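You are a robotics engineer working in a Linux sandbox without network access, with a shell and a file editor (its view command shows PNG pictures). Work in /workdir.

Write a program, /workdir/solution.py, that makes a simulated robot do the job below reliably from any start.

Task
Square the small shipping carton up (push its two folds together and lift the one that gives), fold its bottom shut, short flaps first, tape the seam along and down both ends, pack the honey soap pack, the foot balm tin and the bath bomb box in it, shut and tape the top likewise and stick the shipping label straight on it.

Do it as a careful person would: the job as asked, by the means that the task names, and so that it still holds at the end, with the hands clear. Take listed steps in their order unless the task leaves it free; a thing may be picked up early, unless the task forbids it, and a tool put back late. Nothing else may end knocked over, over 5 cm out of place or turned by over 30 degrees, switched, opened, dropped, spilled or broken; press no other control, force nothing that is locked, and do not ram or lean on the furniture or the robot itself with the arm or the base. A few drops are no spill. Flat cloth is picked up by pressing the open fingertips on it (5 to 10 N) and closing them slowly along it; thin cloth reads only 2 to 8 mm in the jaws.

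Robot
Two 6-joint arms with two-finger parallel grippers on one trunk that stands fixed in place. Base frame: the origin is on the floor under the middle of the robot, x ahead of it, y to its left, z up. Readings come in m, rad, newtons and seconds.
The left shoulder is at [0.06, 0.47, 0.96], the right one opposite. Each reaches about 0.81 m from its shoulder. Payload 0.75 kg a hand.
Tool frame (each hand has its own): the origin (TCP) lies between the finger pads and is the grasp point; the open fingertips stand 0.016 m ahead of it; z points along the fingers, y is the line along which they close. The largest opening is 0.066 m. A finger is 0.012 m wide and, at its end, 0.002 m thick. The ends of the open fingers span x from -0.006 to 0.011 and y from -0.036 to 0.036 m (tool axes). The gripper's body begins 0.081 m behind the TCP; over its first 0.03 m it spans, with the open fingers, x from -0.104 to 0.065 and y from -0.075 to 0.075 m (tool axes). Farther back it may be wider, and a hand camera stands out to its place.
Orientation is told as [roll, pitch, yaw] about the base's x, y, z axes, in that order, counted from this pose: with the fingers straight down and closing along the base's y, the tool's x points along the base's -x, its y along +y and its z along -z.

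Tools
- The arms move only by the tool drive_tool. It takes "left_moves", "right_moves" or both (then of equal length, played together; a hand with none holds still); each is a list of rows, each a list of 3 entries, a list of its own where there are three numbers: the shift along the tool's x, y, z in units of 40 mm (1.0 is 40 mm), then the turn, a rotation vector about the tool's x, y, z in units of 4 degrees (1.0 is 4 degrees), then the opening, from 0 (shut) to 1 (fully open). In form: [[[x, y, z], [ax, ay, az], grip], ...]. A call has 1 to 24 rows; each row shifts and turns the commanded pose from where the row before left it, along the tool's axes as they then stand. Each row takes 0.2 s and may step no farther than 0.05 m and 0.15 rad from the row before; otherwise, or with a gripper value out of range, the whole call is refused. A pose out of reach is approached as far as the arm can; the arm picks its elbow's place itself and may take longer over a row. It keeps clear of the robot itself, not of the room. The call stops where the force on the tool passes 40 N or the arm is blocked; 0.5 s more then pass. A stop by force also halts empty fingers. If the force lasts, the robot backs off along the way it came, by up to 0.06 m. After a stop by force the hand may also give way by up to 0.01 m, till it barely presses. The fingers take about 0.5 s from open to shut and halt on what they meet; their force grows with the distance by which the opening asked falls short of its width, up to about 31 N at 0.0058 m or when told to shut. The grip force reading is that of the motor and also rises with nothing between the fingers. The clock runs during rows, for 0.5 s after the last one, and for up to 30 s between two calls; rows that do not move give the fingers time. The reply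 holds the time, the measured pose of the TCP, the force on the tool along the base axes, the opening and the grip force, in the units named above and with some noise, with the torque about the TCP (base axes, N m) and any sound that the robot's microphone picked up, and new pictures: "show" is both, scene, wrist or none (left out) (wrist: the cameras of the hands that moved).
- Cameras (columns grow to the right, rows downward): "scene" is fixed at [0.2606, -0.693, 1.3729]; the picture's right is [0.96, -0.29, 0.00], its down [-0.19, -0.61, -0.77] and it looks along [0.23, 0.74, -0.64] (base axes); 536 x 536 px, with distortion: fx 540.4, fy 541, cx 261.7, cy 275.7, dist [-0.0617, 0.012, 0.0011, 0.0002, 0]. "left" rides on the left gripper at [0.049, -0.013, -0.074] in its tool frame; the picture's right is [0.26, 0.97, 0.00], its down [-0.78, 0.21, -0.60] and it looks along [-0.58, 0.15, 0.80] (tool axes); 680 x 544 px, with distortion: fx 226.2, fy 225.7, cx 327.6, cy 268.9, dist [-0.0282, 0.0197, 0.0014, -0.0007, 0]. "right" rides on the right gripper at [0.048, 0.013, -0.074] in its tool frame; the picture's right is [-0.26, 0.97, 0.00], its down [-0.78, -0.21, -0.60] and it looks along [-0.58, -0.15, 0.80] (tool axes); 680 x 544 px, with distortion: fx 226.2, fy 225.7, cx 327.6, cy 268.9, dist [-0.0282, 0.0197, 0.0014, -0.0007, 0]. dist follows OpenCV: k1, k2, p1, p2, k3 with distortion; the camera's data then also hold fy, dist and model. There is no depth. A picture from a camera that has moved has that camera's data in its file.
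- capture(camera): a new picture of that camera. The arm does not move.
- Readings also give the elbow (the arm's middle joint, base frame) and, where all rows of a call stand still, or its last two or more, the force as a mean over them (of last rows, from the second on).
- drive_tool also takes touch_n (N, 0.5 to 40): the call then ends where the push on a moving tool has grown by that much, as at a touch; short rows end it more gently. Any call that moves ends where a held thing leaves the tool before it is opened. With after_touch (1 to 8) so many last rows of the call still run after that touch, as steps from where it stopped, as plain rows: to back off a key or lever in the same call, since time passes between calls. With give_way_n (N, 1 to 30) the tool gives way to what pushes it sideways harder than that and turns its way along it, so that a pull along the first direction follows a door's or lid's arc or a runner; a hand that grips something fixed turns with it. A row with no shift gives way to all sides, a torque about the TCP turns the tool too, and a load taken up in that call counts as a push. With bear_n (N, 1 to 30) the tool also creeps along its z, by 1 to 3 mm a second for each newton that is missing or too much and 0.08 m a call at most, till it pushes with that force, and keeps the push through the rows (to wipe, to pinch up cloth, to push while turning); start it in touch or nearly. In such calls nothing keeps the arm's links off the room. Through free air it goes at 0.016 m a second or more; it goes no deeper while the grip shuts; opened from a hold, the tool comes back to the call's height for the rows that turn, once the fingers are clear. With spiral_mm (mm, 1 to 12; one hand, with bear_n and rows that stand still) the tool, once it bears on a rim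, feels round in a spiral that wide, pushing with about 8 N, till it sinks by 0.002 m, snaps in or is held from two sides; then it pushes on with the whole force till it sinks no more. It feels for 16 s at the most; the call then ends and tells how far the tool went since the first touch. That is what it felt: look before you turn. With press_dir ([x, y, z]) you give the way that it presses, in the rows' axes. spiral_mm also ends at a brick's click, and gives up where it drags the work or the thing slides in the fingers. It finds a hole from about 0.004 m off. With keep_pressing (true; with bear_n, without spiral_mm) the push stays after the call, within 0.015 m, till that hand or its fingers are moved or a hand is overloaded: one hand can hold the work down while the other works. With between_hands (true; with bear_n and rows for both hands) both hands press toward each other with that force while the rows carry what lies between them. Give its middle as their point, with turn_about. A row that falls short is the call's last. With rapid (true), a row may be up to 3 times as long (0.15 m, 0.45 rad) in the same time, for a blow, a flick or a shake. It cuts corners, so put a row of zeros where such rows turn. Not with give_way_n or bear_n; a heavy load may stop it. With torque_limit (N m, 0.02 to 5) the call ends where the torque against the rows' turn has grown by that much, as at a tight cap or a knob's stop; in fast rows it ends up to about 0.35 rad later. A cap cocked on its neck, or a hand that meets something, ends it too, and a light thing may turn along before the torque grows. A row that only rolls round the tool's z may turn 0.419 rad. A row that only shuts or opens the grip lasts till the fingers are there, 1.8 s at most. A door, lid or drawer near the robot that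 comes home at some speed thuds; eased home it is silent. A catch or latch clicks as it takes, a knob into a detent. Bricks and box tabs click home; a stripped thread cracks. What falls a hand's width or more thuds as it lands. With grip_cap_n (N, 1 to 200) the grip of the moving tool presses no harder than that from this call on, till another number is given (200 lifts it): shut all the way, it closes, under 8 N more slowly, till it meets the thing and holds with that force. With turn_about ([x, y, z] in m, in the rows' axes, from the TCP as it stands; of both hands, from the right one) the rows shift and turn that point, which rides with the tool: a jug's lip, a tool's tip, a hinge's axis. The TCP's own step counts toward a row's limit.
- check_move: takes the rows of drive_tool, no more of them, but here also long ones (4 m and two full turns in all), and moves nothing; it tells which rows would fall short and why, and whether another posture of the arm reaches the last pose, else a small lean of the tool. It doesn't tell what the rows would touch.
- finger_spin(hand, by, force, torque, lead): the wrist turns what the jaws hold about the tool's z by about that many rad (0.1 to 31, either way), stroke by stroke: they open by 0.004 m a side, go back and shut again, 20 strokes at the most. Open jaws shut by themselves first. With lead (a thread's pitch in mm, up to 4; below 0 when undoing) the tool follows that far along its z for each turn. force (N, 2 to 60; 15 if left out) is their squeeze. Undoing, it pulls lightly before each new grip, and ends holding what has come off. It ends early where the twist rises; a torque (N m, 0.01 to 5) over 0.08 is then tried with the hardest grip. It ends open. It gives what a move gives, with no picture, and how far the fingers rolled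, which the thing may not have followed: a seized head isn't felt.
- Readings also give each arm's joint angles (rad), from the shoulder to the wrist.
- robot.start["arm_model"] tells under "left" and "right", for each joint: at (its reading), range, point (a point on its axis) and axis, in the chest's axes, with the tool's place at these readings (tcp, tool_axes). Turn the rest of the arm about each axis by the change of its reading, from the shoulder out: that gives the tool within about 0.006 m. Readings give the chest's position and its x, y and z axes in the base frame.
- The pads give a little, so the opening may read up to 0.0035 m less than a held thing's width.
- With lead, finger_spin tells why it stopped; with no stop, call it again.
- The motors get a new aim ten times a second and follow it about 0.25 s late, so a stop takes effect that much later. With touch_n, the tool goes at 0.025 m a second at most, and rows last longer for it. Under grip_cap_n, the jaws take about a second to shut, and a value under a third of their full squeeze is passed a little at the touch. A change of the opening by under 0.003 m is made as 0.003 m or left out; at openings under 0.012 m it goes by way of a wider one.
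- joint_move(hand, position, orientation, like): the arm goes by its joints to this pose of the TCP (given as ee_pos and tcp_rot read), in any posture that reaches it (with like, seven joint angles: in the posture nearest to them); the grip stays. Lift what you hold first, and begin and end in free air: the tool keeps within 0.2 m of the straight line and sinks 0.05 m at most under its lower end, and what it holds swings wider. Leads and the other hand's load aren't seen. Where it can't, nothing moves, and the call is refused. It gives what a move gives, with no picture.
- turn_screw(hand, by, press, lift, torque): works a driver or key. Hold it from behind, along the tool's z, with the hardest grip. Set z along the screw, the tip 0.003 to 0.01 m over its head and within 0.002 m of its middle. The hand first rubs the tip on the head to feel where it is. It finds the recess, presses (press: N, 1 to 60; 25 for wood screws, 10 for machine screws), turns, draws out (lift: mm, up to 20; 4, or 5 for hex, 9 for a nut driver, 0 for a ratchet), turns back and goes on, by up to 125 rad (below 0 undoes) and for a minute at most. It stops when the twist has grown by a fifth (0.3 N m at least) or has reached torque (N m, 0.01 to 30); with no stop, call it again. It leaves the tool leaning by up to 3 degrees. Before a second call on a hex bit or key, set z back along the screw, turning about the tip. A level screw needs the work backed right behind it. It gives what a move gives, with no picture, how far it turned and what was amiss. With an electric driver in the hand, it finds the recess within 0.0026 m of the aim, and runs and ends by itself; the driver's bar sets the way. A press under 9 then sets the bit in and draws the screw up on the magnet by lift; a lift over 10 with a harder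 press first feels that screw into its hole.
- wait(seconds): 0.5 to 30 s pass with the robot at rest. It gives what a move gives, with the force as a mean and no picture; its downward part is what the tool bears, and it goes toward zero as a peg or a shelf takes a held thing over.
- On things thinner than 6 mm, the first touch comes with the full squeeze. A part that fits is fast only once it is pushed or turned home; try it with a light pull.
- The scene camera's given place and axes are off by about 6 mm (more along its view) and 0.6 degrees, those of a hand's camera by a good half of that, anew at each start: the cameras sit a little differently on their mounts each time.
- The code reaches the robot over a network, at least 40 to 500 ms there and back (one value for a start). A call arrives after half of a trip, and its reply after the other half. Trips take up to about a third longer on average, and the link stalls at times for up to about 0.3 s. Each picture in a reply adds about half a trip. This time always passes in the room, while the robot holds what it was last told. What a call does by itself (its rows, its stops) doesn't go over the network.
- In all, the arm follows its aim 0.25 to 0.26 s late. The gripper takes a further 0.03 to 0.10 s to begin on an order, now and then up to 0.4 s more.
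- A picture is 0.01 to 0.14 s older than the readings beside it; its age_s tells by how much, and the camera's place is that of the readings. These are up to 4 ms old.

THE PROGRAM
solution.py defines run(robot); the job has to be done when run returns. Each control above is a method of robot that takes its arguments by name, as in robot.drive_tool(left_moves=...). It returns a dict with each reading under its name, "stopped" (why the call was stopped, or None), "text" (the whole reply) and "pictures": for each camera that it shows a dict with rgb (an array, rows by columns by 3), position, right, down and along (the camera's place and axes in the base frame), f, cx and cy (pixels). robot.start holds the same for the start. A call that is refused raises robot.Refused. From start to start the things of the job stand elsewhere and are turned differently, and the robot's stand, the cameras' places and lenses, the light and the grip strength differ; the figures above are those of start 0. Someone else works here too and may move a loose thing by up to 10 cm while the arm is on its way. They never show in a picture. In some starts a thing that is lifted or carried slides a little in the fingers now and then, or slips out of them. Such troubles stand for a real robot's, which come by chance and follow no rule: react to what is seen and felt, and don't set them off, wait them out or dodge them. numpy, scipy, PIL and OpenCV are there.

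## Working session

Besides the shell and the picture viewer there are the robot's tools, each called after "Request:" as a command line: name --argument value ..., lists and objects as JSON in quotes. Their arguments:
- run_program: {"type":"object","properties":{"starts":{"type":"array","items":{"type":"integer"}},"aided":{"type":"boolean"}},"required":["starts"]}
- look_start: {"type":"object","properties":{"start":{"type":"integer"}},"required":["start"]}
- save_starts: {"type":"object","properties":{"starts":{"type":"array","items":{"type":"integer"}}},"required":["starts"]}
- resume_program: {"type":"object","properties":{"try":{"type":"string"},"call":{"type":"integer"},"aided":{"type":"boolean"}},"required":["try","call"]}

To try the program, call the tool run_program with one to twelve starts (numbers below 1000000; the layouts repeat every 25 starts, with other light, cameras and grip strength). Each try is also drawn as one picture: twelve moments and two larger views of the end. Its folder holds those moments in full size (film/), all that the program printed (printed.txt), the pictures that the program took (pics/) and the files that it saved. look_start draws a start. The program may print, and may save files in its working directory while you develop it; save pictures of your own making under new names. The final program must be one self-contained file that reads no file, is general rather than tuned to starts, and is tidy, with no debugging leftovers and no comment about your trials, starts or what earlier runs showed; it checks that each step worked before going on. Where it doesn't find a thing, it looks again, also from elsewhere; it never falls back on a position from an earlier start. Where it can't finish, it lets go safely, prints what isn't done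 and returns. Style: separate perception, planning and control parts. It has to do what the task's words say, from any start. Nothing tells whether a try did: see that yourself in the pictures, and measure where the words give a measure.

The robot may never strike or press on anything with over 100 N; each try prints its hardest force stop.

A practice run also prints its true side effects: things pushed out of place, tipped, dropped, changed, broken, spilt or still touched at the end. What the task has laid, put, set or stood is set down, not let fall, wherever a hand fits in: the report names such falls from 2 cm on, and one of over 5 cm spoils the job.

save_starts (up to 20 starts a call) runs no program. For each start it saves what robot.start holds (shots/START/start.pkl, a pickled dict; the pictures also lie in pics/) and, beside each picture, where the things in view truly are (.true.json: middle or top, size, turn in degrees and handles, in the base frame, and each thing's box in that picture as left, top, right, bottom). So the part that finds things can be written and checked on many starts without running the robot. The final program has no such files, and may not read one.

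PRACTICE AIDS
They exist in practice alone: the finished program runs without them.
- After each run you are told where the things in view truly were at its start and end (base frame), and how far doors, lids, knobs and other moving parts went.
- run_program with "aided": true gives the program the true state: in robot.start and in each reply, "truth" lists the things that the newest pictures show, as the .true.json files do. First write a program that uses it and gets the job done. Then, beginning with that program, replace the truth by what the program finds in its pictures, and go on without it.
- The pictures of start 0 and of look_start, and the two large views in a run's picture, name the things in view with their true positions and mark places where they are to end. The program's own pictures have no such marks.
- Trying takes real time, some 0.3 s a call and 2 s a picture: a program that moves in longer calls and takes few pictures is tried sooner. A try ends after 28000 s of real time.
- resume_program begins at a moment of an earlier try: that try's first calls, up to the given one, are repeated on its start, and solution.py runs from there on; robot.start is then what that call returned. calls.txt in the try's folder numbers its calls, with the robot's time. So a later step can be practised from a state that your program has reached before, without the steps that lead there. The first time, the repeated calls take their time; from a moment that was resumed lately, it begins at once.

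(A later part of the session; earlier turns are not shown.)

```bash
cd /workdir && cat src/d_plan.py src/e_ctl.py
```

```text
from d_ways import *

# ======================================================================
# Planning: postures, ways through free air and choice among ways of working
# ======================================================================

AMPLE = 0.012
ENOUGH = 0.005
PACKING_LIFT = 0.185
TILTS = (0, 20, -20, -38, 34)
ASIDE, BETWEEN = np.array([0.5, 0.42]), np.array([0.38, 0.05])
DABS = ((0.03, 0), (0.0, 0), (-0.025, 0), (-0.048, 0), (0.048, 0))
ARRANGEMENTS = list(itertools.product((1, -1), repeat=2))
REST = np.array([5.0, -25.0, 110.0, 0.0, 85.0, -60.0]) * DEG
SURVEY = np.array([[45, 15, 85, 5, 60, 10], [70, -10, 100, -20, 70, 115], [65, 10, 110, -40, 80, -25],
                   [75, -20, 145, 85, -35, 90], [45, 15, 100, 160, -40, -5], [15, 0, 110, -155, -50, -20],
                   [35, 25, 70, -160, -90, 15], [-10, -5, 120, 0, 65, -90]]) * DEG


def leeway(qs):
    """How far a series of postures keeps from joint limits, jumps, a straight wrist and the own forearm, in m."""
    limits = 0.1 * np.minimum(qs - JOINT_MIN, JOINT_MAX - qs).min()
    smooth = 0.03 * (1.5 - np.abs(np.diff(qs, axis=0)).max(initial=0))
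    straight = 0.1 * (np.abs(qs[:, 4]).min() - 0.06)
    cramped = 0.1 * (2.2 - np.abs(qs[:, 4]) - 0.45 * np.maximum(0, np.sign(qs[:, 4]) * -np.cos(qs[:, 5]))).min()
    return min(limits, smooth, straight, cramped)


def sweep(linkage, first, last, width, held):
    """The blocks of an arm, and of what it holds, on the way from one posture to another."""
    found = []
    for q in np.linspace(first, last, 2 + int(np.abs(last - first).max() / (5 * DEG))):
        pose = linkage.forward(q)
        found += [arm_blocks(linkage, q, width), pose.p + held @ pose.R.T]
    return np.concatenate(found)


def halts(linkage, first, last):
    """Postures that cut a swing into pieces over which the hand keeps near a straight line."""
    places = np.array([linkage.forward(q).p for q in np.linspace(first, last, 9)])
    stray = np.linalg.norm(places - np.linspace(places[0], places[-1], 9), axis=1).max()
    if stray < 0.14 and places[:, 2].min() > places[[0, -1], 2].min() - 0.03:
        return [last]
    middle = (first + last) / 2
    return halts(linkage, first, middle) + halts(linkage, middle, last)


def ways_out(linkage, q):
    """Postures above and behind a posture, by way of which it may be left or reached."""
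    pose = linkage.forward(q)
    poses = [pose.but(0.06 * Z), pose.but(0.14 * Z), pose.back(0.06), pose.back(0.06).but(0.1 * Z)]
    found = [other for other in (linkage.nearest(p, q) for p in poses) if other is not None and np.abs(other - q).max() < 1.5]
    return [q] + found + [q - np.array([0, 0.35, 0, 0, 0, 0]), np.concatenate([[q[0] / 2, -0.3, 1.45], q[3:]])]


def route(linkage, start, goal, width, obstacles, held=NOTHING):
    """Postures by which the arm swings clear of the obstacles from one posture to another."""
    outs, ins = ways_out(linkage, start), ways_out(linkage, goal)
    paths = [[start, a, b, goal] for a in outs for b in ins]
    paths += [[start, a, middle, b, goal] for a in outs for b in ins for middle in (outs[-1], ins[-1])]
    paths.sort(key=lambda path: sum(0.3 + np.abs((b - a) * (2, 2, 2, 1, 1, 0.5)).max()
                                    for a, b in zip(path, path[1:]) if a is not b))
    known = {}

    def room(a, b):
        if (id(a), id(b)) not in known:
            known[id(a), id(b)] = clearance(sweep(linkage, a, b, width, held), obstacles)
        return known[id(a), id(b)]

    tightest = min(room(start, start), room(goal, goal))
    for wanted in (0.025, 0.012, 0.004):
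        for path in paths:
            if all(room(a, b) >= min(wanted, room(a, a) - 0.002, room(b, b) - 0.002) and room(b, b) >= min(wanted, tightest)
                   for a, b in zip(path, path[1:])):
                return [q for a, b in zip(path, path[1:]) if a is not b for q in halts(linkage, a, b)]
    raise Failed("no free way for the arm")


def spot_of(carton):
    return np.append(carton.middle[:2], carton.azimuth)


def apart(spot, other):
    return np.linalg.norm((spot - other) * (1, 1, 0.002))


class Stroke:
    """A way that a hand can follow: its postures, the blocks of the arm at each, and the least room it leaves.

    The partner is the other hand's stroke, and the places are those of the thing that is moved.
    """

    def __init__(self, room, hand=None, way=None, postures=None, blocks=None, partner=None, places=()):
        self.room, self.hand, self.way = room, hand, way
        self.postures, self.blocks, self.partner, self.places = postures, blocks, partner, places

    @property
    def hands(self):
        return {self.hand} | (set() if self.partner is None else self.partner.hands)

    @property
    def swept(self):
        return np.concatenate([self.blocks.reshape(-1, 8, 3), NOTHING if self.partner is None else self.partner.swept]
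                              + [place.blocks() for place in self.places])


def best(strokes, wanted=AMPLE):
    """The first stroke with the room that is wanted, or else the one with the most."""
    top = Stroke(-1.0)
    for stroke in strokes:
        top = max(top, stroke, key=lambda one: one.room)
        if top.room >= wanted:
            break
    return top


class Planner:
    """Chooses among ways, and chooses where the carton is to stand for them."""

    def __init__(self, world):
        self.world = world
        self.linkage = {hand: world.rig.linkage(hand) for hand in HANDS}
        self.fixed = np.concatenate([TRUNK, world.leaflet.blocks(), world.feeder.blocks()])
        self.floor = -1.0

    def obstacles(self, moved):
        """The fixed things, and the loose ones but for the carton and those that are named as moved."""
        return np.concatenate([self.fixed] + [thing.bulk() for name, thing in self.world.things.items()
                                              if name not in ("carton", LABEL.name, *moved)])

    def strokes(self, hand, ways, near=NOTHING, partner=None, together=False, held=NOTHING, others=NOTHING, places=(), moved=()):
        """Strokes along the ways. The fingers may touch what is near; the partner moves along or has ended its way."""
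        linkage, near, around = self.linkage[hand], np.concatenate([near, TABLE_TOP]), self.obstacles(moved)
        others = np.concatenate([around, others])
        for way in ways:
            slack = min([AMPLE if partner is None else partner.room] + [linkage.slack(pose) for pose in way])
            if slack <= max(self.floor, 0.0):
                yield Stroke(slack - AMPLE)
                continue
            for qs in np.unwrap([linkage.postures(pose) for pose in way], axis=0).swapaxes(0, 1):
                room = min(slack, leeway(qs))
                if room <= max(self.floor, 0.0):
                    yield Stroke(room - AMPLE)
                    continue
                bodies = np.array([body_blocks(linkage, q) for q in qs])
                blocks = np.concatenate([bodies, [np.concatenate([finger_blocks(p), p.p + held @ p.R.T]) for p in way]], 1)
                room = min(room, clearance(blocks.reshape(-1, 8, 3), others, AMPLE),
                           clearance(bodies.reshape(-1, 8, 3), near, AMPLE) + 0.008)
                if places and room > self.floor:
                    room = min(room, clearance(np.concatenate([place.blocks() for place in places]), around, AMPLE) + 0.002)
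                if partner is not None and room > self.floor:
                    pairs = zip(blocks, partner.blocks) if together else [(blocks.reshape(-1, 8, 3), partner.blocks[-1])]
                    room = min([room] + [clearance(a, b, 0.025) - 0.005 for a, b in pairs])
                yield Stroke(room, hand, way, qs, blocks, partner, places)

    def pair(self, first, second):
        """The best stroke of those that second gives for each of the first strokes as its partner."""
        return best(stroke for one in first
                    for stroke in (second(one) if one.room > max(self.floor, 0.0) else [one]))

    def both(self, left_ways, right_ways, places):
        """The right hand's stroke, with the left hand's as its partner that moves along."""
        right_ways = list(right_ways)
        return self.pair(self.strokes("left", left_ways, places=places),
                         lambda left: self.strokes("right", right_ways, NOTHING, left, True, places=places))

    def watch(self, hand, point, obstacles):
        return best(self.strokes(hand, watch_ways(hand, point), others=obstacles + 0.03 * Z))

    def putting(self, hand, grip, lift, obstacles=NOTHING, moved=GOODS_NAMES):
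        return best(self.strokes(hand, [[grip.but(lift * Z), grip]], others=obstacles, moved=moved))

    def transfer(self, good, goals, lift, obstacles, moved):
        """The stroke that takes one of the goods to the first goal, given with its grip, that a hand can bring it to."""
        picks = {}

        def strokes():
            for (goal, grip), hand in ((pair, hand) for pair in itertools.islice(goals, 700) for hand in HANDS):
                if self.putting(hand, grip, lift, obstacles, moved).room <= 0:
                    continue
                for k, twin in sorted(enumerate(twins(good)), key=lambda one: -one[1].R[:, 0] @ goal.R[:, 0]):
                    pick = grip.carried(goal, twin)
                    key = hand, k, round(pick.R[2, 0], 2)
                    if key not in picks:
                        picks[key] = self.putting(hand, pick.but(width=OPEN), lift, obstacles, moved).room
                    if picks[key] > 0:
                        places = carry(twin, goal, lift)
                        yield from self.strokes(hand, [transfer_way(pick, places)], others=obstacles, places=places, moved=moved)

        return best(strokes(), ENOUGH)

    def arranging(self, carton, arrangement):
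        """The room that the left hand has to bring the goods into the carton in an arrangement."""
        return min(max(self.putting("left", grip, PACKING_LIFT).room for _, grip in slots(carton, good, arrangement))
                   for good in GOODS)

    def arrangement(self, carton):
        return max(ARRANGEMENTS, key=lambda one: self.arranging(carton, one))

    def packing(self, carton):
        yield Stroke(self.arranging(carton, self.arrangement(carton)))

    def packing_in(self, good, carton, arrangement):
        return self.transfer(good, slots(carton, good, arrangement), PACKING_LIFT, carton.blocks(), [good.name])

    def free_places(self, good, near):
        """Places for one of the goods on the free table, the nearest to a point first."""
        spots = map(np.array, itertools.product(np.arange(0.22, 0.63, 0.025), np.arange(-0.15, 0.55, 0.025)))
        taken = np.concatenate([self.obstacles([good.name]), self.world.carton.blocks()])
        for spot, yaw in itertools.product(sorted(spots, key=lambda one: np.linalg.norm(one - near)), (0, 45, 90, 135)):
            if yaw < max(good.symmetry, 1):
                goal = good.centred(spot, about_z((azimuth_of(SHOULDER["left"][:2] - spot) + yaw) * DEG)).resting(TABLE + 0.002)
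                if self.world.margin(goal.blocks()) > 0.02 and clearance(goal.blocks(), taken) > 0.03:
                    yield goal

    def putting_down(self, good, goals):
        grips = ((twin, grip_on(twin, tilt)) for goal in goals for tilt in TILTS for twin in twins(goal))
        return self.transfer(good, grips, 0.06, self.world.carton.blocks(), [good.name])

    def parking(self, good, carton):
        """The stroke that takes one of the goods to where it is out of the way and can be packed from later.

        If no hand reaches both places, the stroke takes it to where the left hand can go on with it.
        """
        arrangement = self.arrangement(carton)
        aside = (goal for goal in self.free_places(good, ASIDE) if self.packing_in(goal, carton, arrangement).room > ENOUGH)
        between = (goal for goal in self.free_places(good, BETWEEN) if np.linalg.norm(goal.p - good.p) > 0.05
                   and self.putting("left", grip_on(goal, 20).but(width=OPEN), 0.06, moved=[good.name]).room > ENOUGH)
        direct = self.putting_down(good, itertools.islice(aside, 12))
        return direct if direct.room > 0 else self.putting_down(good, between)

    def drag(self, carton, goal):
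        places = carry(carton, goal, 0.0)
        return best(stroke for hand in HANDS[::-1] for stroke in self.strokes(hand, drag_ways(places), places=places))

    def opening(self, carton):
        """The right hand's stroke that first opens the flat carton, with the left hand's stop as its partner."""
        return self.pair(self.strokes("left", [stop_way(carton)]),
                         lambda stop: self.strokes("right", [opening_way(carton)], partner=stop))

    def bending(self, carton):
        """The right hand's stroke that opens the carton wide, with the left hand's stop as its partner."""
        stop = best(self.strokes("left", [stop_way(carton) + stop_leaving_way(carton)]))
        stroke = best(self.strokes("right", [sum(bending_ways(carton), [])]))
        stroke.partner, stroke.room = stop, min(stroke.room, stop.room)
        return stroke

    def lugging(self, carton, *goals, lift=0.0, flip=np.zeros(3)):
        """The stroke of a hand that takes the carton by a flap to the first of the goals that it can."""
        blocks, pinches = carton.blocks(), []
        for hand, side in (("left", NEAR), ("right", FAR), ("left", LEFT), ("right", RIGHT)):
            for way in pinch_ways(carton, side, (0.0, 0.025, -0.025), (0, 20, -20, 35, -35, 48, -48)):
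                if (carton.flap(side) < 20 and best(self.strokes(hand, [way])).room > max(self.floor, 0.0)
                        and clearance(way[1].p + HAND_BODY @ way[1].R.T, blocks, 0.01) > 0.003):
                    pinches.append((hand, way))
        return best((stroke for goal in goals if pinches for places in [carry(carton, goal, lift, flip)] for hand, way in pinches
                     for stroke in self.strokes(hand, [lugging_way(way, places)], places=places)), 0.008)

    def caging(self, carton, goal):
        """Both hands slide the shut carton to a goal."""
        places = carry(carton, goal, 0.0)
        return self.both(*(corner_ways(places, hand, (45, 30, 60), 0.005, 7) for hand in HANDS), places)

    def moving(self, carton, goal):
        """The stroke that brings the carton to a goal, or else the first of two that do."""
        mover = self.drag if carton.flat else self.caging if carton.shut else self.lugging
        direct = mover(carton, goal)
        if direct.room > ENOUGH / 2:
            return direct
        ends = spot_of(carton), spot_of(goal)
        shifts = itertools.product(np.arange(-0.12, 0.07, 0.03), np.arange(-0.12, 0.13, 0.04), range(-60, 61, 20))
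        vias = (carton.placed(spot, spot[2]) for spot in sorted((np.mean(ends, 0) + shift for shift in shifts),
                                                                key=lambda one: sum(apart(one, end) ** 2 for end in ends)))
< truncated lines 274-299 >
... 60, 0, -30), (0, -0.05), (0.05, 0, -0.05)))
        goals = [goal for goal in (station, *nearby) if self.footing(goal) > 0]
        return self.lugging(carton, *goals, lift=0.025, flip=-np.pi / 2 * X)

    def squaring(self, carton, station):
        yield self.opening(carton)
        yield self.bending(carton.bent(0, 20))
        slid = carton.at(carton.p - 0.03 * carton.R[:, 0])
        yield Stroke(clearance(slid.bent(0, 135).blocks(), self.obstacles(())))
        yield self.standing_up(slid.bent(0, 90), station)
        yield self.standing_up(carton.bent(0, 90), station)

    def short_flap(self, carton, side):
        """One hand pinches another flap, then the other hand hooks the short flap."""
        hand, brace = HANDS if side == NEAR else HANDS[::-1]
        hook = best(self.strokes(hand, hook_ways(carton, side)))
        if hook.room <= max(self.floor, 0.0):
            return hook
        pinches = pinch_ways(carton, FAR) if side == NEAR else pinch_ways(carton, LEFT, (0.06, 0.03, 0.0))
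        return self.pair(self.strokes(brace, pinches, carton.blocks()),
                         lambda pinch: self.strokes(hand, [hook.way], partner=pinch))

    def long_flaps(self, carton):
        """The left hand pinches its flap while the right folds the other one; then the left folds its own."""
        near = carton.folded([RIGHT, LEFT], 90).blocks()

        def at(place):
            first = self.pair(self.strokes("left", pinch_ways(carton, LEFT, (-place,)), near),
                              lambda pinch: self.strokes("right", fork_ways(carton, RIGHT, place), near, pinch))
            return self.pair([first], lambda one: self.strokes("left", fork_ways(carton, LEFT, place), near, one))

        return best(map(at, (0.0, -0.03)))

    def hold(self, carton):
        return best(self.strokes("left", hold_ways(carton), carton.folded(range(4), 90).blocks()))

    def taping(self, carton, gun):
        """The gun's stroke from the far to the near end."""
        return best(self.strokes("right", [sum(tape_ways(carton, gun), [])], carton.blocks(), held=gun.bulk(), moved=[GUN.name]))

    def steady(self, carton, taping):
        """The left hand's stroke that holds the carton while the gun goes over its second half."""
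        return best(self.strokes("left", steady_ways(carton), carton.blocks(), others=taping.blocks[8:].reshape(-1, 8, 3)))

    def fetching(self, gun):
        return best(self.strokes("right", gun_ways(gun), moved=[GUN.name]))

    def peeling(self, label, carton):
        """The left hand's stroke that takes the label off the feeder, which its fingers come close to."""
        without_feeder = copy.copy(self)
        without_feeder.fixed = np.concatenate([TRUNK, self.world.leaflet.blocks()])
        return best(without_feeder.strokes("left", peeling_ways(label),
                                           self.world.feeder.blocks(), others=carton.blocks()))

    def laying(self, carton):
        """The left hand's stroke that lays the label."""
        return best(self.strokes("left", laying_ways(carton), carton.blocks()))

    def dabbing(self, carton, places, laying=None):
        """The right hand's stroke that presses the label on; the left hand may still hold it."""
        holder = NOTHING if laying is None else laying.blocks[-4:].reshape(-1, 8, 3)
        return best(self.strokes("right", dabbing_ways(carton, places), carton.blocks(), others=holder))

    def labelling(self, carton):
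        laying = self.laying(carton)
        yield laying
        yield self.dabbing(carton, DABS[:1], laying) if laying.way else laying
        yield self.dabbing(carton, DABS)
        yield self.peeling(self.world.things[LABEL.name], carton)

    def short_flaps(self, carton):
        square = carton.bent(0, 90).centred(carton.middle)
        if carton.flap(FAR) < LEVEL:
            yield self.short_flap(square.folded(NEAR, 90), FAR)
        if carton.flap(NEAR) < LEVEL:
            yield self.short_flap(square, NEAR)
            yield self.truing(carton)

    def sealing(self, carton):
        shut = carton.folded(range(4), 90)
        taping = self.taping(shut, gun_in_hand())
        yield taping
        yield self.hold(shut)
        yield self.steady(shut, taping) if taping.way else taping
        if carton.flap(LEFT) < BENT:
            yield self.long_flaps(carton.folded([FAR, NEAR], 90))

    def footing(self, carton):
        """The room that a standing carton has to the table's edges and to the fixed things."""
        blocks, overhang = carton.blocks(), 0.02 if carton.angles[5] < BENT else 0.045
        return min((self.world.margin(blocks[:4]) + overhang) / 2, clearance(blocks, self.obstacles(()), AMPLE))

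    def room_for(self, carton, work, floor=-1.0):
        """The least room in a piece of work; the count stops as soon as it is down to the floor."""
        self.floor, room = floor, self.footing(carton)
        strokes = work(carton)
        while room > floor and (stroke := next(strokes, None)):
            room = min(room, stroke.room)
        self.floor = -1.0
        return room

    def station(self, carton, work, azimuths):
        """The carton turned and shifted to a place nearby where the work has room, and that room."""
        def room_at(spot, floor):
            return self.room_for(carton.placed(spot, spot[2]), work, floor)

        top = here = spot_of(carton)
        room = self.room_for(carton, work)
        spots = list(map(np.array, itertools.product(np.arange(0.28, 0.58, 0.03), np.arange(-0.32, 0.2, 0.03), azimuths)))
        for size in (None, 0.015, 0.015, 0.008, 0.008):
            if size:
                spots = [top + np.array(step) * (size, size, 400 * size) for step in itertools.product((-1, 0, 1), repeat=3)]
            for spot in sorted(spots, key=lambda one: apart(one, here)):
                if room < 0.008 and (found := room_at(spot, floor := max(room, -0.03) + 0.0005)) > floor:
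                    top, room = spot, found
        floor = min(room, 0.008) - 0.002
        for step in np.diag([0.01, 0.01, 3.0]):
            up, down = (len(list(itertools.takewhile(lambda k: room_at(top + k * way, floor) > floor, (1, 2, 3))))
                        for way in (step, -step))
            top = top + step * (up - down) / 2
        return carton.placed(top, top[2]), room
from d_plan import *

# ======================================================================
# Control: soft arms with friction, driven by compensated joint aims
# ======================================================================

STIFFNESS = np.array([80.0, 240.0, 250.0, 72.0, 180.0, 31.0])
FRICTION = np.array([0.22, 0.15, 0.3, 0.15, 0.1, 0.3]) * DEG
FRICTION_PER_LOAD = np.array([0.0, 0.075, 0.03, 0.0, 0.0, 0.0]) * DEG
SAG_PER_LOAD = np.array([0.0, 0.14, 0.16, 0.0, 0.0, 0.0]) * DEG
LINK_WEIGHTS = (9.8, 9.0, 4.9)
SETTLED = np.array([0.15, 0.15, 0.25, 0.4, 0.4, 0.6]) * DEG
GIVE = 0.002
ROWS_PER_CALL = 24

# What a hand bears: the weight (N), and where it acts in tool axes.
GUN_HALF_LIFTED = 2.0, np.array([0.05, 0.0, 0.0])
GUN_LIFTED = 4.5, np.array([0.065, 0.0, 0.05])
GOODS_WEIGHT = 0.8


def joint_torques(points, lines, force, at):
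    return (lines * np.cross(at - points, force)).sum(1)


class Arm:
    """One arm: where it is meant to be, and the command that keeps it there."""

    def __init__(self, hand, reading):
        self.hand = hand
        self.linkage = self.drawing = Linkage(hand)
        self.load = None
        self.read(reading)
        self.rest_here(OPEN)

    def read(self, reading):
        self.q = np.delete(reading[self.hand + "_joint angles"], 2)
        self.width = reading[self.hand + "_grip_width"]
        self.force = np.array(reading[self.hand + "_ft_force"])

    def rest_here(self, width):
        self.aim, self.pose = self.q.copy(), self.now.but(width=width)
        self.sense, self.trim = np.zeros(6), np.zeros(6)
        self.sent, self.known = self.drawing.forward(self.q), False

    def calibrate(self, linkage):
        self.linkage = linkage
        self.pose = linkage.forward(self.aim).but(width=self.pose.width)

    @property
    def now(self):
        return self.linkage.forward(self.q).but(width=self.width)

    @property
    def lag(self):
        return self.pose.p - self.now.p

    def blocks(self):
        return arm_blocks(self.linkage, self.q, self.width)

    def command(self):
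        """The pose to command so that the arm comes to rest at its aim and pushes as asked, and its joint angles."""
        points, lines, p, R = self.linkage.chain(self.aim)
        masses = (points[2], points[3], p - 0.11 * R[:, 2])
        own = sum(joint_torques(points, lines, -w * Z, at) * (np.arange(6) < n)
                  for w, at, n in zip(LINK_WEIGHTS, masses, (2, 3, 6)))
        outer = joint_torques(points, lines, -self.pose.push, p)
        if self.load is not None:
            outer += joint_torques(points, lines, -self.load[0] * Z, p + R @ self.load[1])
        friction = FRICTION + FRICTION_PER_LOAD * np.abs(own + outer)
        q = self.aim - SAG_PER_LOAD * own - outer / STIFFNESS + self.sense * friction + self.trim
        return self.drawing.forward(q), q

    def advance(self, pose, q):
        step = q - self.aim
        self.sense = np.clip(self.sense + step / (0.15 * DEG), -1, 1)
        self.trim = self.trim * np.exp(-np.abs(step[:3]).sum() / 0.5)
        self.aim, self.pose = q, pose

    def row(self, pose):
        """Advance the aim to a nearby pose; the drive_tool row that does so."""
        q = self.linkage.nearest(pose, self.aim)
        if q is None or np.abs(q - self.aim).max() > 1.2:
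            raise Failed(f"the {self.hand} hand cannot reach {pose.p.round(3)}")
        self.advance(pose, q)
        wanted, sent = self.command()[0], self.sent
        shift, twist = (wanted.p - sent.p) @ sent.R, turn_vector(sent.R.T @ wanted.R)
        f = min(1.0, 0.049 / (np.linalg.norm(shift) + 1e-9), 0.148 / (np.linalg.norm(twist) + 1e-9))
        self.sent = Pose(sent.p + sent.R @ shift * f, sent.R @ turn(twist * f))
        return [(shift * f / 0.04).tolist(), (twist * f / DEG / 4).tolist(), float(np.clip(pose.width / OPEN, 0, 1))]

    def correct(self):
        """Shift the command by what the joints lack; whether any did."""
        lack = self.aim - self.q
        off = np.abs(lack) > SETTLED
        self.trim = self.trim + lack * off * np.where(lack * self.sense < 0, 0.6, 1.0)
        self.sense = np.where(off, np.sign(lack), self.sense)
        return off.any()


class Control:
    """Moves the two hands through poses."""

    def __init__(self, robot):
        self.robot = robot
        self.arm = {hand: Arm(hand, robot.start) for hand in HANDS}
        self.heard = []

    def take(self, reading, hands):
        for arm in self.arm.values():
            arm.read(reading)
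        if reading.get("heard"):
            self.heard.append(str(reading["heard"]))
        if reading["stopped"]:
            for hand in hands:
                self.arm[hand].rest_here(self.arm[hand].pose.width)
            raise Failed("a move was stopped: " + reading["stopped"])

    def follow(self, step=0.02, angle=0.1, hold=0, **ways):
        """Take the hands through equally many poses in straight pieces, and stay for so many rows."""
        ways = {hand: way if isinstance(way, list) else [way] for hand, way in ways.items()}
        before = {hand: copy.copy(self.arm[hand]) for hand in ways}
        rows = {hand: [] for hand in ways}
        try:
            for poses in zip(*ways.values()):
                pieces = {hand: (self.arm[hand].pose, pose) for hand, pose in zip(ways, poses)}
                count = max(1, *(int(np.ceil(size - 1e-6)) for a, b in pieces.values() for size in (
                    (np.linalg.norm(b.p - a.p) + GIVE * np.linalg.norm(b.push - a.push)) / step,
                    np.linalg.norm(turn_vector(a.R.T @ b.R)) / angle)))
                for hand, (a, b) in pieces.items():
                    rows[hand] += [self.arm[hand].row(a.toward(b, (i + 1) / count)) for i in range(count)]
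        except Failed:
            for hand, arm in before.items():
                vars(self.arm[hand]).update(vars(arm))
            raise
        for hand in ways:
            rows[hand] += [self.arm[hand].row(self.arm[hand].pose) for _ in range(hold)]
        for first in range(0, len(rows[hand]), ROWS_PER_CALL):
            part = {hand + "_moves": moves[first:first + ROWS_PER_CALL] for hand, moves in rows.items()}
            self.take(self.robot.drive_tool(**part), ways)

    def grip(self, **widths):
        self.follow(hold=3, **{hand: self.arm[hand].pose.but(width=width) for hand, width in widths.items()})

    def settle(self, *hands):
        """In free air, work off what sag and friction have left."""
        for _ in range(2):
            late = {hand: self.arm[hand].pose for hand in hands if self.arm[hand].correct()}
            if late:
                self.follow(hold=1, **late)

    def press(self, way_on=0.015, **pushes):
        """Go on along each push until the hand bears on something with it, by way_on at most; how far each went."""
        starts = {hand: self.arm[hand].pose for hand in pushes}
        gone = dict.fromkeys(pushes, 0.0)
        for _ in range(5):
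            self.follow(step=0.008, hold=1, **{hand: starts[hand].but(gone[hand] * unit(push), push=push) for hand, push in pushes.items()})
            wanted = {hand: min(gone[hand] - self.arm[hand].lag @ unit(push), way_on) for hand, push in pushes.items()}
            if all(abs(wanted[hand] - gone[hand]) < 0.001 for hand in pushes):
                break
            gone = wanted
        return {hand: self.arm[hand].pose.p - starts[hand].p for hand in pushes}

    def wait(self, seconds):
        self.take(self.robot.wait(seconds=seconds), ())

    def swing(self, hand, q):
        """Go by the joints, through free air; this also tells the robot's command afresh."""
        arm = self.arm[hand]
        before = copy.copy(arm)
        arm.trim = np.zeros(6)
        arm.advance(arm.linkage.forward(q).but(width=arm.pose.width), q)
        arm.sent, command = arm.command()
        try:
            reading = self.robot.joint_move(
                hand=hand, position=arm.sent.p.tolist(), like=np.insert(command, 2, 0.0).tolist(),
                orientation=Rotation.from_matrix(arm.sent.R @ FINGERS_DOWN).as_euler("xyz").tolist())
        except self.robot.Refused as refusal:
            vars(arm).update(vars(before))
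            raise Failed(f"a move was refused: {refusal}")
        arm.known = True
        self.take(reading, [hand])

    def picture(self, camera):
        """A new picture, and the joint readings of the arm that carries its camera."""
        picture = self.robot.capture(camera=camera)["pictures"][camera]
        return picture, self.arm[camera].q.copy() if camera in HANDS else None
```

```bash
cd /workdir && cat src/f_work.py
```

```text
from e_ctl import *

# ======================================================================
# Seeing, planning and moving together: the means that all steps share
# ======================================================================

UNSEEN = np.array([box((172, 1000), (-1000, 1000), (700, 850)), box((600, 1000), (-800, 300), (700, 1020))])
CAMERAS = ("scene",) + HANDS
FOLDING_AZIMUTHS = (-25, -35, -45, -55, -65, -75, -85)
PACKING_AZIMUTHS = (-15, -30, -45, -60, -75, -90)


class Worker:
    """Keeps track of the things, of what the hands hold (in tool axes) and of which hands must not be moved."""

    def __init__(self, robot):
        self.control, self.world, self.plan = Control(robot), World(), None
        self.arm = self.control.arm
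        self.held, self.busy = {}, set()
        self.folding_station = self.packing_station = None

    @property
    def carton(self):
        return self.world.carton

    def note(self, thing):
        self.world.things[thing.name] = thing
        return thing

    def arm_space(self, hand):
        """The blocks of an arm and of what it holds."""
        load = self.held[hand].carried(ORIGIN, self.arm[hand].now).bulk() if hand in self.held else NOTHING
        return np.concatenate([self.arm[hand].blocks(), load])

    def on_table(self, but=None):
        away = {but, LABEL.name} | {thing.name for thing in self.held.values()}
        return np.concatenate([thing.bulk() for name, thing in self.world.things.items() if name not in away])

    def travel(self, hand, q):
        """Swing an arm through free air to a posture; the other arm gives way if it is idle."""
        arm, other = self.arm[hand], OTHER[hand]
        held = self.held[hand].bulk() if hand in self.held else NOTHING
        if other not in self.busy and clearance(sweep(arm.linkage, q, q, OPEN, held), self.arm_space(other)) < 0.015:
            self.rest(other)
        room = [UNSEEN, TRUNK[:1]] if self.plan is None else [TABLE_TOP, self.plan.fixed, self.on_table()]
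        for posture in route(arm.linkage, arm.aim, q, arm.pose.width, np.concatenate(room + [self.arm_space(other)]), held):
            self.control.swing(hand, posture)

    def rest(self, *hands):
        for hand in hands:
            if np.abs(self.arm[hand].aim - REST).max() > 0.01:
                self.travel(hand, REST)

    def look(self, *cameras):
        self.control.wait(0.5)
        return [self.world.view(camera, *self.control.picture(camera)) for camera in cameras]

    def looks_around(self, hands):
        """Views from one survey posture after another."""
        for q in SURVEY:
            for hand in hands:
                self.travel(hand, q)
                yield from self.look(hand)
                self.rest(hand) if self.plan else None

    def survey(self):
        """Look at the table from many sides, to correct the arms and cameras and to find everything."""
        self.rest(*HANDS)
        views = self.look(*CAMERAS)
        for hand in HANDS:
            views += self.looks_around([hand])
            self.rest(hand)
        missing = self.world.survey(views)
        if missing:
            raise Failed("not found: " + ", ".join(missing))
        self.plan = Planner(self.world)
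        for hand in HANDS:
            self.arm[hand].calibrate(self.plan.linkage[hand])
        self.choose_stations()

    def choose_stations(self):
        """Where the carton is to stand for its short flaps and for packing, once the goods are out of the way."""
        cleared = copy.copy(self.world)
        cleared.things = {name: thing for name, thing in self.world.things.items() if name not in GOODS_NAMES}
        plan, tube = Planner(cleared), Carton().bent(0, 90).standing(np.array([0.39, -0.02]), -50)
        self.folding_station = plan.station(tube, plan.short_flaps, FOLDING_AZIMUTHS)[0]
        open_box = self.folding_station.folded(range(4), 90).upended().folded([RIGHT, LEFT], SPLAYED)
        self.packing_station = plan.station(open_box.placed(self.folding_station.middle, -50), plan.packing, PACKING_AZIMUTHS)[0]

    def watch(self, point):
        """Views of a point from the scene camera and from both hands, the idle ones brought up to it."""
        for hand in HANDS:
            if hand not in self.busy and hand not in self.held:
                stroke = self.plan.watch(hand, point, np.concatenate([self.on_table(), self.arm_space(OTHER[hand])]))
                if stroke.room > 0:
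                    self.begin(stroke, settle=False)
        return self.look(*CAMERAS)

    def find(self, *guesses):
        """A thing that is expected in one of these states, looked for from more and more places."""
        views = self.watch(self.note(guesses[0]).middle)
        more = self.looks_around([hand for hand in HANDS if hand not in self.busy and hand not in self.held])
        while (found := locate(guesses, views)) is None:
            added = list(itertools.islice(more, 2))
            if not added:
                raise Failed(f"the {guesses[0].name} is not to be found")
            views += added
        return self.note(found)

    def begin(self, stroke, settle=True):
        """Bring the hands to where a stroke and its partner begin."""
        if stroke.partner is not None and stroke.partner.hand not in self.busy:
            self.begin(stroke.partner)
            if stroke.partner.partner is not None:
                return
        hand, arm, start = stroke.hand, self.arm[stroke.hand], stroke.way[0]
        if np.abs(arm.aim - stroke.postures[0]).max() > 0.15 or not arm.known:
            self.travel(hand, stroke.postures[0])
        self.control.follow(**{hand: start.but(width=arm.pose.width if hand in self.held else None)})
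        if settle:
            self.control.settle(hand)

    def make_way(self, stroke):
        """Get an idle arm out of the space that a stroke needs."""
        if stroke.room <= 0:
            raise Failed("the work is out of reach")
        self.rest(*(hand for hand in HANDS if hand not in stroke.hands | self.busy
                    and clearance(self.arm_space(hand), stroke.swept) < 0.025))

    def ready(self, name, planning):
        """Bring the hands to the start of a stroke on a thing, and correct the stroke by a look from there."""
        for _ in range(4):
            thing = self.world.things[name]
            stroke = planning(thing)
            self.make_way(stroke)
            self.begin(stroke)
            seen = confirm(thing, self.look(*CAMERAS))
            if seen is None:
                self.find(thing)
            elif (stroke := planning(self.note(seen))).room > 0:
                self.begin(stroke)
                return stroke
        raise Failed(f"the {name} does not stay in reach")

    def follow(self, stroke, part, **options):
        """Take a hand along a part of its stroke, and its partner along the same part."""
        self.control.follow(**{one.hand: one.way[part] for one in (stroke, stroke.partner) if one}, **options)

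    def take(self, name, planning):
        """Grip one of the goods and lift it; the stroke that goes on from there."""
        stroke = self.ready(name, planning)
        hand, (_, grip, lifted) = stroke.hand, stroke.way[:3]
        self.control.follow(step=0.01, **{hand: grip})
        self.control.grip(**{hand: 0.0})
        self.check_grip(hand, lifted.width - 0.004)
        self.held[hand] = stroke.places[0].carried(grip, ORIGIN)
        self.arm[hand].load = GOODS_WEIGHT, np.zeros(3)
        return stroke

    def check_grip(self, hand, width):
        if not -0.006 < self.arm[hand].width - width < 0.004:
            raise Failed(f"the {hand} hand does not hold what it should")

    def let_go(self, hand, width):
        self.control.grip(**{hand: width})
        self.held.pop(hand, None)
        self.arm[hand].load = None

    def move_good(self, name, planning):
        stroke = self.take(name, planning)
        hand, way = stroke.hand, stroke.way
        self.control.follow(**{hand: [pose.but(width=0.0) for pose in way[2:-2]]})
        self.check_grip(hand, way[-1].width - 0.004)
        self.control.settle(hand)
        self.control.follow(step=0.01, **{hand: way[-2].but(width=0.0)})
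        self.let_go(hand, way[-1].width + 0.003)
        self.control.follow(**{hand: way[-1].but(width=way[-1].width + 0.003)})
        return self.note(stroke.places[-1])

    def parking(self, good):
        return self.plan.parking(good, self.packing_station)

    def parked(self, good):
        return self.plan.packing_in(good, self.packing_station, self.plan.arrangement(self.packing_station)).room > ENOUGH / 2

    def park(self, name):
        """Put one of the goods aside on the table."""
        for _ in range(3):
            if self.parked(self.find(self.move_good(name, self.parking).resting())):
                return

    def clear_table(self):
        """Put the goods aside, the leftmost first, unless they lie as well where they are."""
        for good in sorted((thing for name, thing in self.world.things.items() if name in GOODS_NAMES), key=lambda one: -one.p[1]):
            stroke = self.parking(good)
            if stroke.room > 0 and not (self.parked(good) and np.linalg.norm(good.p[:2] - ASIDE) <
                                        np.linalg.norm(stroke.places[-1].p[:2] - ASIDE) + 0.04):
                self.park(good.name)

    def pinch(self, *strokes):
        """Close the hands on the flaps that they stand over."""
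        self.control.follow(step=0.01, **{stroke.hand: stroke.way[1] for stroke in strokes})
        self.control.grip(**{stroke.hand: 0.0 for stroke in strokes})

    def lug(self, stroke):
        """Move the carton, or its flaps, by one pinch or by two."""
        strokes = [one for one in (stroke, stroke.partner) if one]
        self.pinch(*strokes)
        self.control.follow(step=0.012, angle=0.06, hold=2,
                            **{one.hand: [pose.but(width=0.0) for pose in one.way[2:-1]] for one in strokes})
        self.control.grip(**{one.hand: PINCH_OPENING for one in strokes})
        self.follow(stroke, -1)

    def drag(self, stroke):
        hand, way = stroke.hand, stroke.way
        self.control.follow(step=0.01, **{hand: way[1]})
        found = self.control.press(**{hand: -7 * Z})[hand]
        pull = 3 * (way[-2].p - way[1].p) / max(0.02, np.linalg.norm(way[-2].p - way[1].p))
        self.control.follow(step=0.01, angle=0.04, **{hand: [pose.but(found, push=pull - 7 * Z) for pose in way[2:-1]]})
        self.control.follow(**{hand: self.arm[hand].now.but(0.05 * Z, OPEN)})

    def clamp(self, stroke):
        """Move the shut carton between the two hands."""
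        self.follow(stroke, slice(1, 3), step=0.008, hold=2)
        self.follow(stroke, slice(3, -2), step=0.012, angle=0.07, hold=1)
        self.follow(stroke, slice(-2, None), step=0.01)

    def bring(self, work, azimuths, goal=None):
        """Move the carton until a piece of work can be done where it is, by way of a goal if one is given."""
        for attempt in range(7):
            room = self.plan.room_for(self.carton, work)
            arrived = goal is not None and apart(spot_of(self.carton), spot_of(goal)) < 0.012
            if room > (0.0 if arrived or attempt > 3 else ENOUGH):
                return
            if goal is None or arrived:
                goal, most = self.plan.station(self.carton, work, azimuths)
                if most <= max(room + 0.002, 0.0):
                    break
            stroke = self.ready("carton", lambda carton: self.plan.moving(carton, carton.placed(goal.middle, goal.azimuth)))
            (self.drag if self.carton.flat else self.clamp if self.carton.shut else self.lug)(stroke)
            self.find(stroke.places[-1], self.carton)
        if self.plan.room_for(self.carton, work) <= 0:
            raise Failed("the carton cannot be brought into reach")
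```

```bash
cd /workdir && cat src/g_job.py
```

```text
from f_work import *

# ======================================================================
# The job, step by step
# ======================================================================

SQUARE = 68
LYING_AZIMUTHS = (-110, -100, -90, -80, -70, -60)
SEALING_AZIMUTHS = (-20, -28, -36, -44, -52)


class Job(Worker):
    """Each step starts from what is known of the things, so that it can be taken up again after a failure."""

    def __init__(self, robot):
        super().__init__(robot)
        self.gun_stroke = self.arrangement = None

    def square_up(self):
        for _ in range(5):
            if self.carton.flat:
                self.bring(lambda carton: self.plan.squaring(carton, self.folding_station), LYING_AZIMUTHS)
                self.open_out()
            elif self.carton.fold < SQUARE:
                self.bend()
            else:
                return
        raise Failed("the carton does not stay open")

    def open_out(self):
        """Push the two folds together, and lift the far one."""
        stroke = self.ready("carton", self.plan.opening)
        self.follow(stroke, 1, step=0.01)
        found = self.control.press(left=-8 * Z, right=-8 * Z)
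        way = [pose.but(found["right"]) for pose in stroke.way[2:]]
        self.control.follow(step=0.008, right=way, left=bracing(stop_pose(self.carton, 70).but(found["left"]), way))
        self.control.follow(left=stroke.partner.way[0], right=way[-1].but(0.04 * Z))
        self.find(self.carton.bent(0, 20), self.carton.bent(0, 40), self.carton)

    def bend(self):
        """Open the carton far beyond square, so that it springs back to square."""
        stroke = self.ready("carton", self.plan.bending)
        carton = self.carton
        half, square, beyond = bending_ways(carton)
        self.follow(stroke, 1, step=0.01)
        found = self.control.press(left=-8 * Z)["left"]
        stop, *leaving = (pose.but(found) for pose in stop_leaving_way(carton))
        first = stop_pose(carton, 70).but(found) if carton.fold < 45 else stop
        self.control.follow(step=0.01, right=half[2:], left=bracing(first, half[2:]))
        self.control.follow(step=0.01, angle=0.15, right=square, left=bracing(stop, square))
        found = self.control.press(0.008, right=beyond[0].push)["right"]
        self.control.follow(left=leaving)
        self.control.follow(step=0.008, right=[pose.but(found) for pose in beyond])
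        slid = carton.at(carton.p - 0.025 * carton.R[:, 0])
        self.find(slid.bent(0, 90), carton.bent(0, 65), carton.bent(0, 40), carton)

    def stand_up(self):
        """Stand the squared carton on its top flaps."""
        def standing_up(carton):
            return self.plan.standing_up(carton, self.folding_station)

        for _ in range(3):
            if self.carton.R[2, 2] > 0.9:
                return
            if standing_up(self.carton).room <= 0:
                self.bring(lambda carton: iter([standing_up(carton)]), LYING_AZIMUTHS)
            stroke = self.ready("carton", standing_up)
            self.lug(stroke)
            self.find(stroke.places[-1], self.carton)
        raise Failed("the carton does not stand")

    def fold_short_flaps(self):
        for _ in range(6):
            sides = [side for side in (NEAR, FAR) if self.carton.flap(side) < LEVEL]
            if not sides:
                return
            self.bring(self.plan.short_flaps, FOLDING_AZIMUTHS)
            if len(sides) == 2 and abs(self.carton.fold - 90) > 3:
                stroke = self.ready("carton", self.plan.truing)
                self.lug(stroke)
                self.find(stroke.places[-1].bent(0, 90))
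            else:
                self.hook(sides[0])
        raise Failed("the short flaps do not stay down")

    def hook(self, side):
        stroke = self.ready("carton", lambda carton: self.plan.short_flap(carton, side))
        hand, brace, way = stroke.hand, stroke.partner, stroke.way
        self.pinch(brace)
        grip = self.arm[brace.hand].pose
        self.control.follow(step=0.008, **{hand: way[1:], brace.hand: bracing(grip, way[1:])})
        self.control.wait(4)
        back = [pose.but(push=(0, 0, 0)) for pose in way[-2::-1]]
        self.control.follow(**{hand: back, brace.hand: bracing(grip, back)})
        self.control.grip(**{brace.hand: PINCH_OPENING})
        self.control.follow(**{brace.hand: brace.way[0]})
        self.find(*(self.carton.folded(side, angle) for angle in (88, 50, self.carton.flap(side))))

    def fold_long_flaps(self):
        for _ in range(3):
            if min(self.carton.flap([RIGHT, LEFT])) > BENT:
                return
            self.bring(self.plan.sealing, SEALING_AZIMUTHS)
            second = self.ready("carton", self.plan.long_flaps)
            first, pinch = second.partner, second.partner.partner
            self.pinch(pinch)
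            self.control.follow(step=0.008, right=first.way[1:], left=bracing(self.arm["left"].pose, first.way[1:]))
            self.control.press(0.006, right=-12 * Z)
            self.control.grip(left=PINCH_OPENING)
            self.control.follow(left=pinch.way[0])
            self.busy.add("right")
            self.begin(second)
            self.control.follow(step=0.008, left=second.way[1:], right=bracing(self.arm["right"].pose, second.way[1:]))
            self.control.press(0.006, left=-10 * Z)
            self.control.wait(4)
            self.busy.clear()
            self.control.follow(step=0.01, **{one.hand: [one.way[k].but(0.006 * Z, push=(0, 0, 0)) for k in (-2, -3, -4, -5)]
                                              for one in (first, second)})
            self.control.follow(**{one.hand: one.way[-5].back(0.04).but(push=(0, 0, 0)) for one in (first, second)})
            self.find(self.carton.folded([RIGHT, LEFT], 50), self.carton.folded(RIGHT, 50), self.carton)
        raise Failed("the long flaps do not stay down")

    def fetch_gun(self):
        self.gun_stroke = self.ready(GUN.name, self.plan.fetching)
        arm, (_, grip, low, high) = self.arm["right"], self.gun_stroke.way
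        self.control.follow(step=0.01, right=grip)
        self.control.grip(right=0.0)
        self.check_grip("right", GUN_HANDLE)
        self.held["right"], arm.load = gun_in_hand(), GUN_HALF_LIFTED
        self.control.follow(step=0.01, right=low.but(width=0.0))
        arm.load = GUN_LIFTED
        self.control.follow(step=0.012, right=high.but(width=0.0))
        self.check_grip("right", GUN_HANDLE)

    def return_gun(self):
        arm, (above, grip, _, _) = self.arm["right"], self.gun_stroke.way
        self.travel("right", self.gun_stroke.postures[-1])
        self.control.settle("right")
        self.control.follow(right=grip.but(0.13 * Z, 0.0))
        arm.load = GUN_HALF_LIFTED
        self.control.follow(step=0.008, right=grip.but(0.004 * Z, 0.0))
        arm.load = None
        self.let_go("right", 0.05)
        self.control.follow(right=above.but(0.04 * Z, 0.05))

    def tape(self):
        """Hold the long flaps shut, and roll the tape up the far end, along the seam and down the near end."""
        self.bring(self.plan.sealing, SEALING_AZIMUTHS)
        hold = self.ready("carton", self.plan.hold)
        self.follow(hold, slice(1, None), step=0.006)
        self.control.press(0.008, left=-16 * Z)
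        self.busy.add("left")
        carton = self.find(self.carton.folded(range(4), 90))
        self.fetch_gun()
        stroke = self.plan.taping(carton, self.held["right"])
        self.make_way(stroke)
        self.begin(stroke)
        gun = self.held["right"] = gun_in_view(self.held["right"], self.arm["right"].now, self.look("scene", "right"))
        far, onto, along, near = tape_ways(carton, gun)
        steady = self.plan.steady(carton, stroke)
        self.control.follow(step=0.007, right=far + onto)
        self.busy = {"right"}
        self.control.follow(left=hold.way[0])
        self.begin(steady)
        self.follow(steady, slice(1, None), step=0.01)
        self.control.press(0.008, left=-12 * Z)
        self.control.follow(step=0.007, right=along + near, left=bracing(self.arm["left"].pose, along + near))
        self.control.follow(left=steady.way[1::-1])
        self.busy.clear()
        self.return_gun()
        self.find(carton)

    def turn_over(self):
        self.bring(lambda carton: iter([self.plan.turning(carton)]), (-65, -50, -35, -20))
        stroke = self.ready("carton", self.plan.turning)
        self.clamp(stroke)
        self.find(stroke.places[-1].upended(), self.carton)

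    def splay(self):
        """Bend the long flaps outward, to make room for the hand."""
        def splaying(carton):
            yield self.plan.splaying(carton)

        for _ in range(3):
            if max(self.carton.flap([RIGHT, LEFT])) < -25:
                return
            self.bring(splaying, (-60, -45, -30, -15, 0))
            self.lug(self.ready("carton", self.plan.splaying))
            self.find(self.carton.folded([RIGHT, LEFT], SPLAYED), self.carton)
        raise Failed("the long flaps do not stay open")

    def pack(self):
        self.splay()
        self.arrangement = self.arrangement or self.plan.arrangement(self.packing_station)
        for name in (name for name in GOODS_NAMES if name in self.world.things):
            def planning(good):
                return self.plan.packing_in(good, self.carton, self.arrangement)

            def packing(carton):
                yield Stroke(self.plan.arranging(carton, self.arrangement))
                yield self.plan.packing_in(self.world.things[name], carton, self.arrangement)

            if planning(self.world.things[name]).room <= 0 and not self.parked(self.world.things[name]):
                self.park(name)
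            self.bring(packing, PACKING_AZIMUTHS, self.packing_station)
            self.move_good(name, planning)
            self.world.things.pop(name)
            self.find(self.carton)

    def label(self):
        self.bring(self.plan.labelling, (-45, -30, -15, 0))
        peel = self.ready(LABEL.name, lambda label: self.plan.peeling(label, self.carton))
        self.control.follow(step=0.008, left=peel.way[1:3])
        self.control.grip(left=0.0)
        self.control.follow(step=0.006, left=[pose.but(width=0.0) for pose in peel.way[3:]])
        self.held["left"] = label_in_hand(peel.way[2])
        lay = self.plan.laying(self.carton)
        self.begin(lay)
        self.control.follow(step=0.005, left=lay.way[1:-3])
        self.busy.add("left")
        self.dab(self.plan.dabbing(self.carton, DABS[:1], lay), stay=True)
        self.let_go("left", lay.way[-3].width)
        self.control.follow(step=0.005, left=lay.way[-3:])
        self.busy.clear()
        self.control.follow(right=self.arm["right"].pose.but(0.03 * Z, push=(0, 0, 0)))
        self.rest("left")
        self.dab(self.plan.dabbing(self.carton, DABS))
        self.find(label_place(self.carton))

    def dab(self, stroke, stay=False):
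        self.begin(stroke)
        for above, spot in zip(stroke.way[1::3], stroke.way[2::3]):
            self.control.follow(step=0.01, right=[above, spot])
            self.control.press(0.008, right=-8 * Z)
            if not stay:
                self.control.follow(right=above)

    def recover(self):
        """Get the hands free after a failure, put the gun back, and see where the carton is."""
        self.busy.clear()
        for hand, arm in self.arm.items():
            if self.held.get(hand, self.carton).name != GUN.name:
                self.let_go(hand, max(arm.pose.width, min(arm.width + 0.02, OPEN)))
            self.control.follow(**{hand: arm.now.back(0.03).but(0.03 * Z, arm.pose.width)})
        if "right" in self.held:
            self.return_gun()
        self.find(self.carton)

    def steps(self):
        closing = [("fold the short flaps", self.fold_short_flaps), ("fold the long flaps", self.fold_long_flaps),
                   ("tape the seam", self.tape)]
        return ([("find the things", self.survey), ("make room", self.clear_table),
                 ("square the carton up", self.square_up), ("stand it up", self.stand_up)]
                + [(words + " of the bottom", step) for words, step in closing]
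                + [("turn the carton over", self.turn_over), ("pack the goods", self.pack)]
                + [(words + " of the top", step) for words, step in closing]
                + [("stick the label on", self.label), ("take the hands away", lambda: self.rest(*HANDS))])
```

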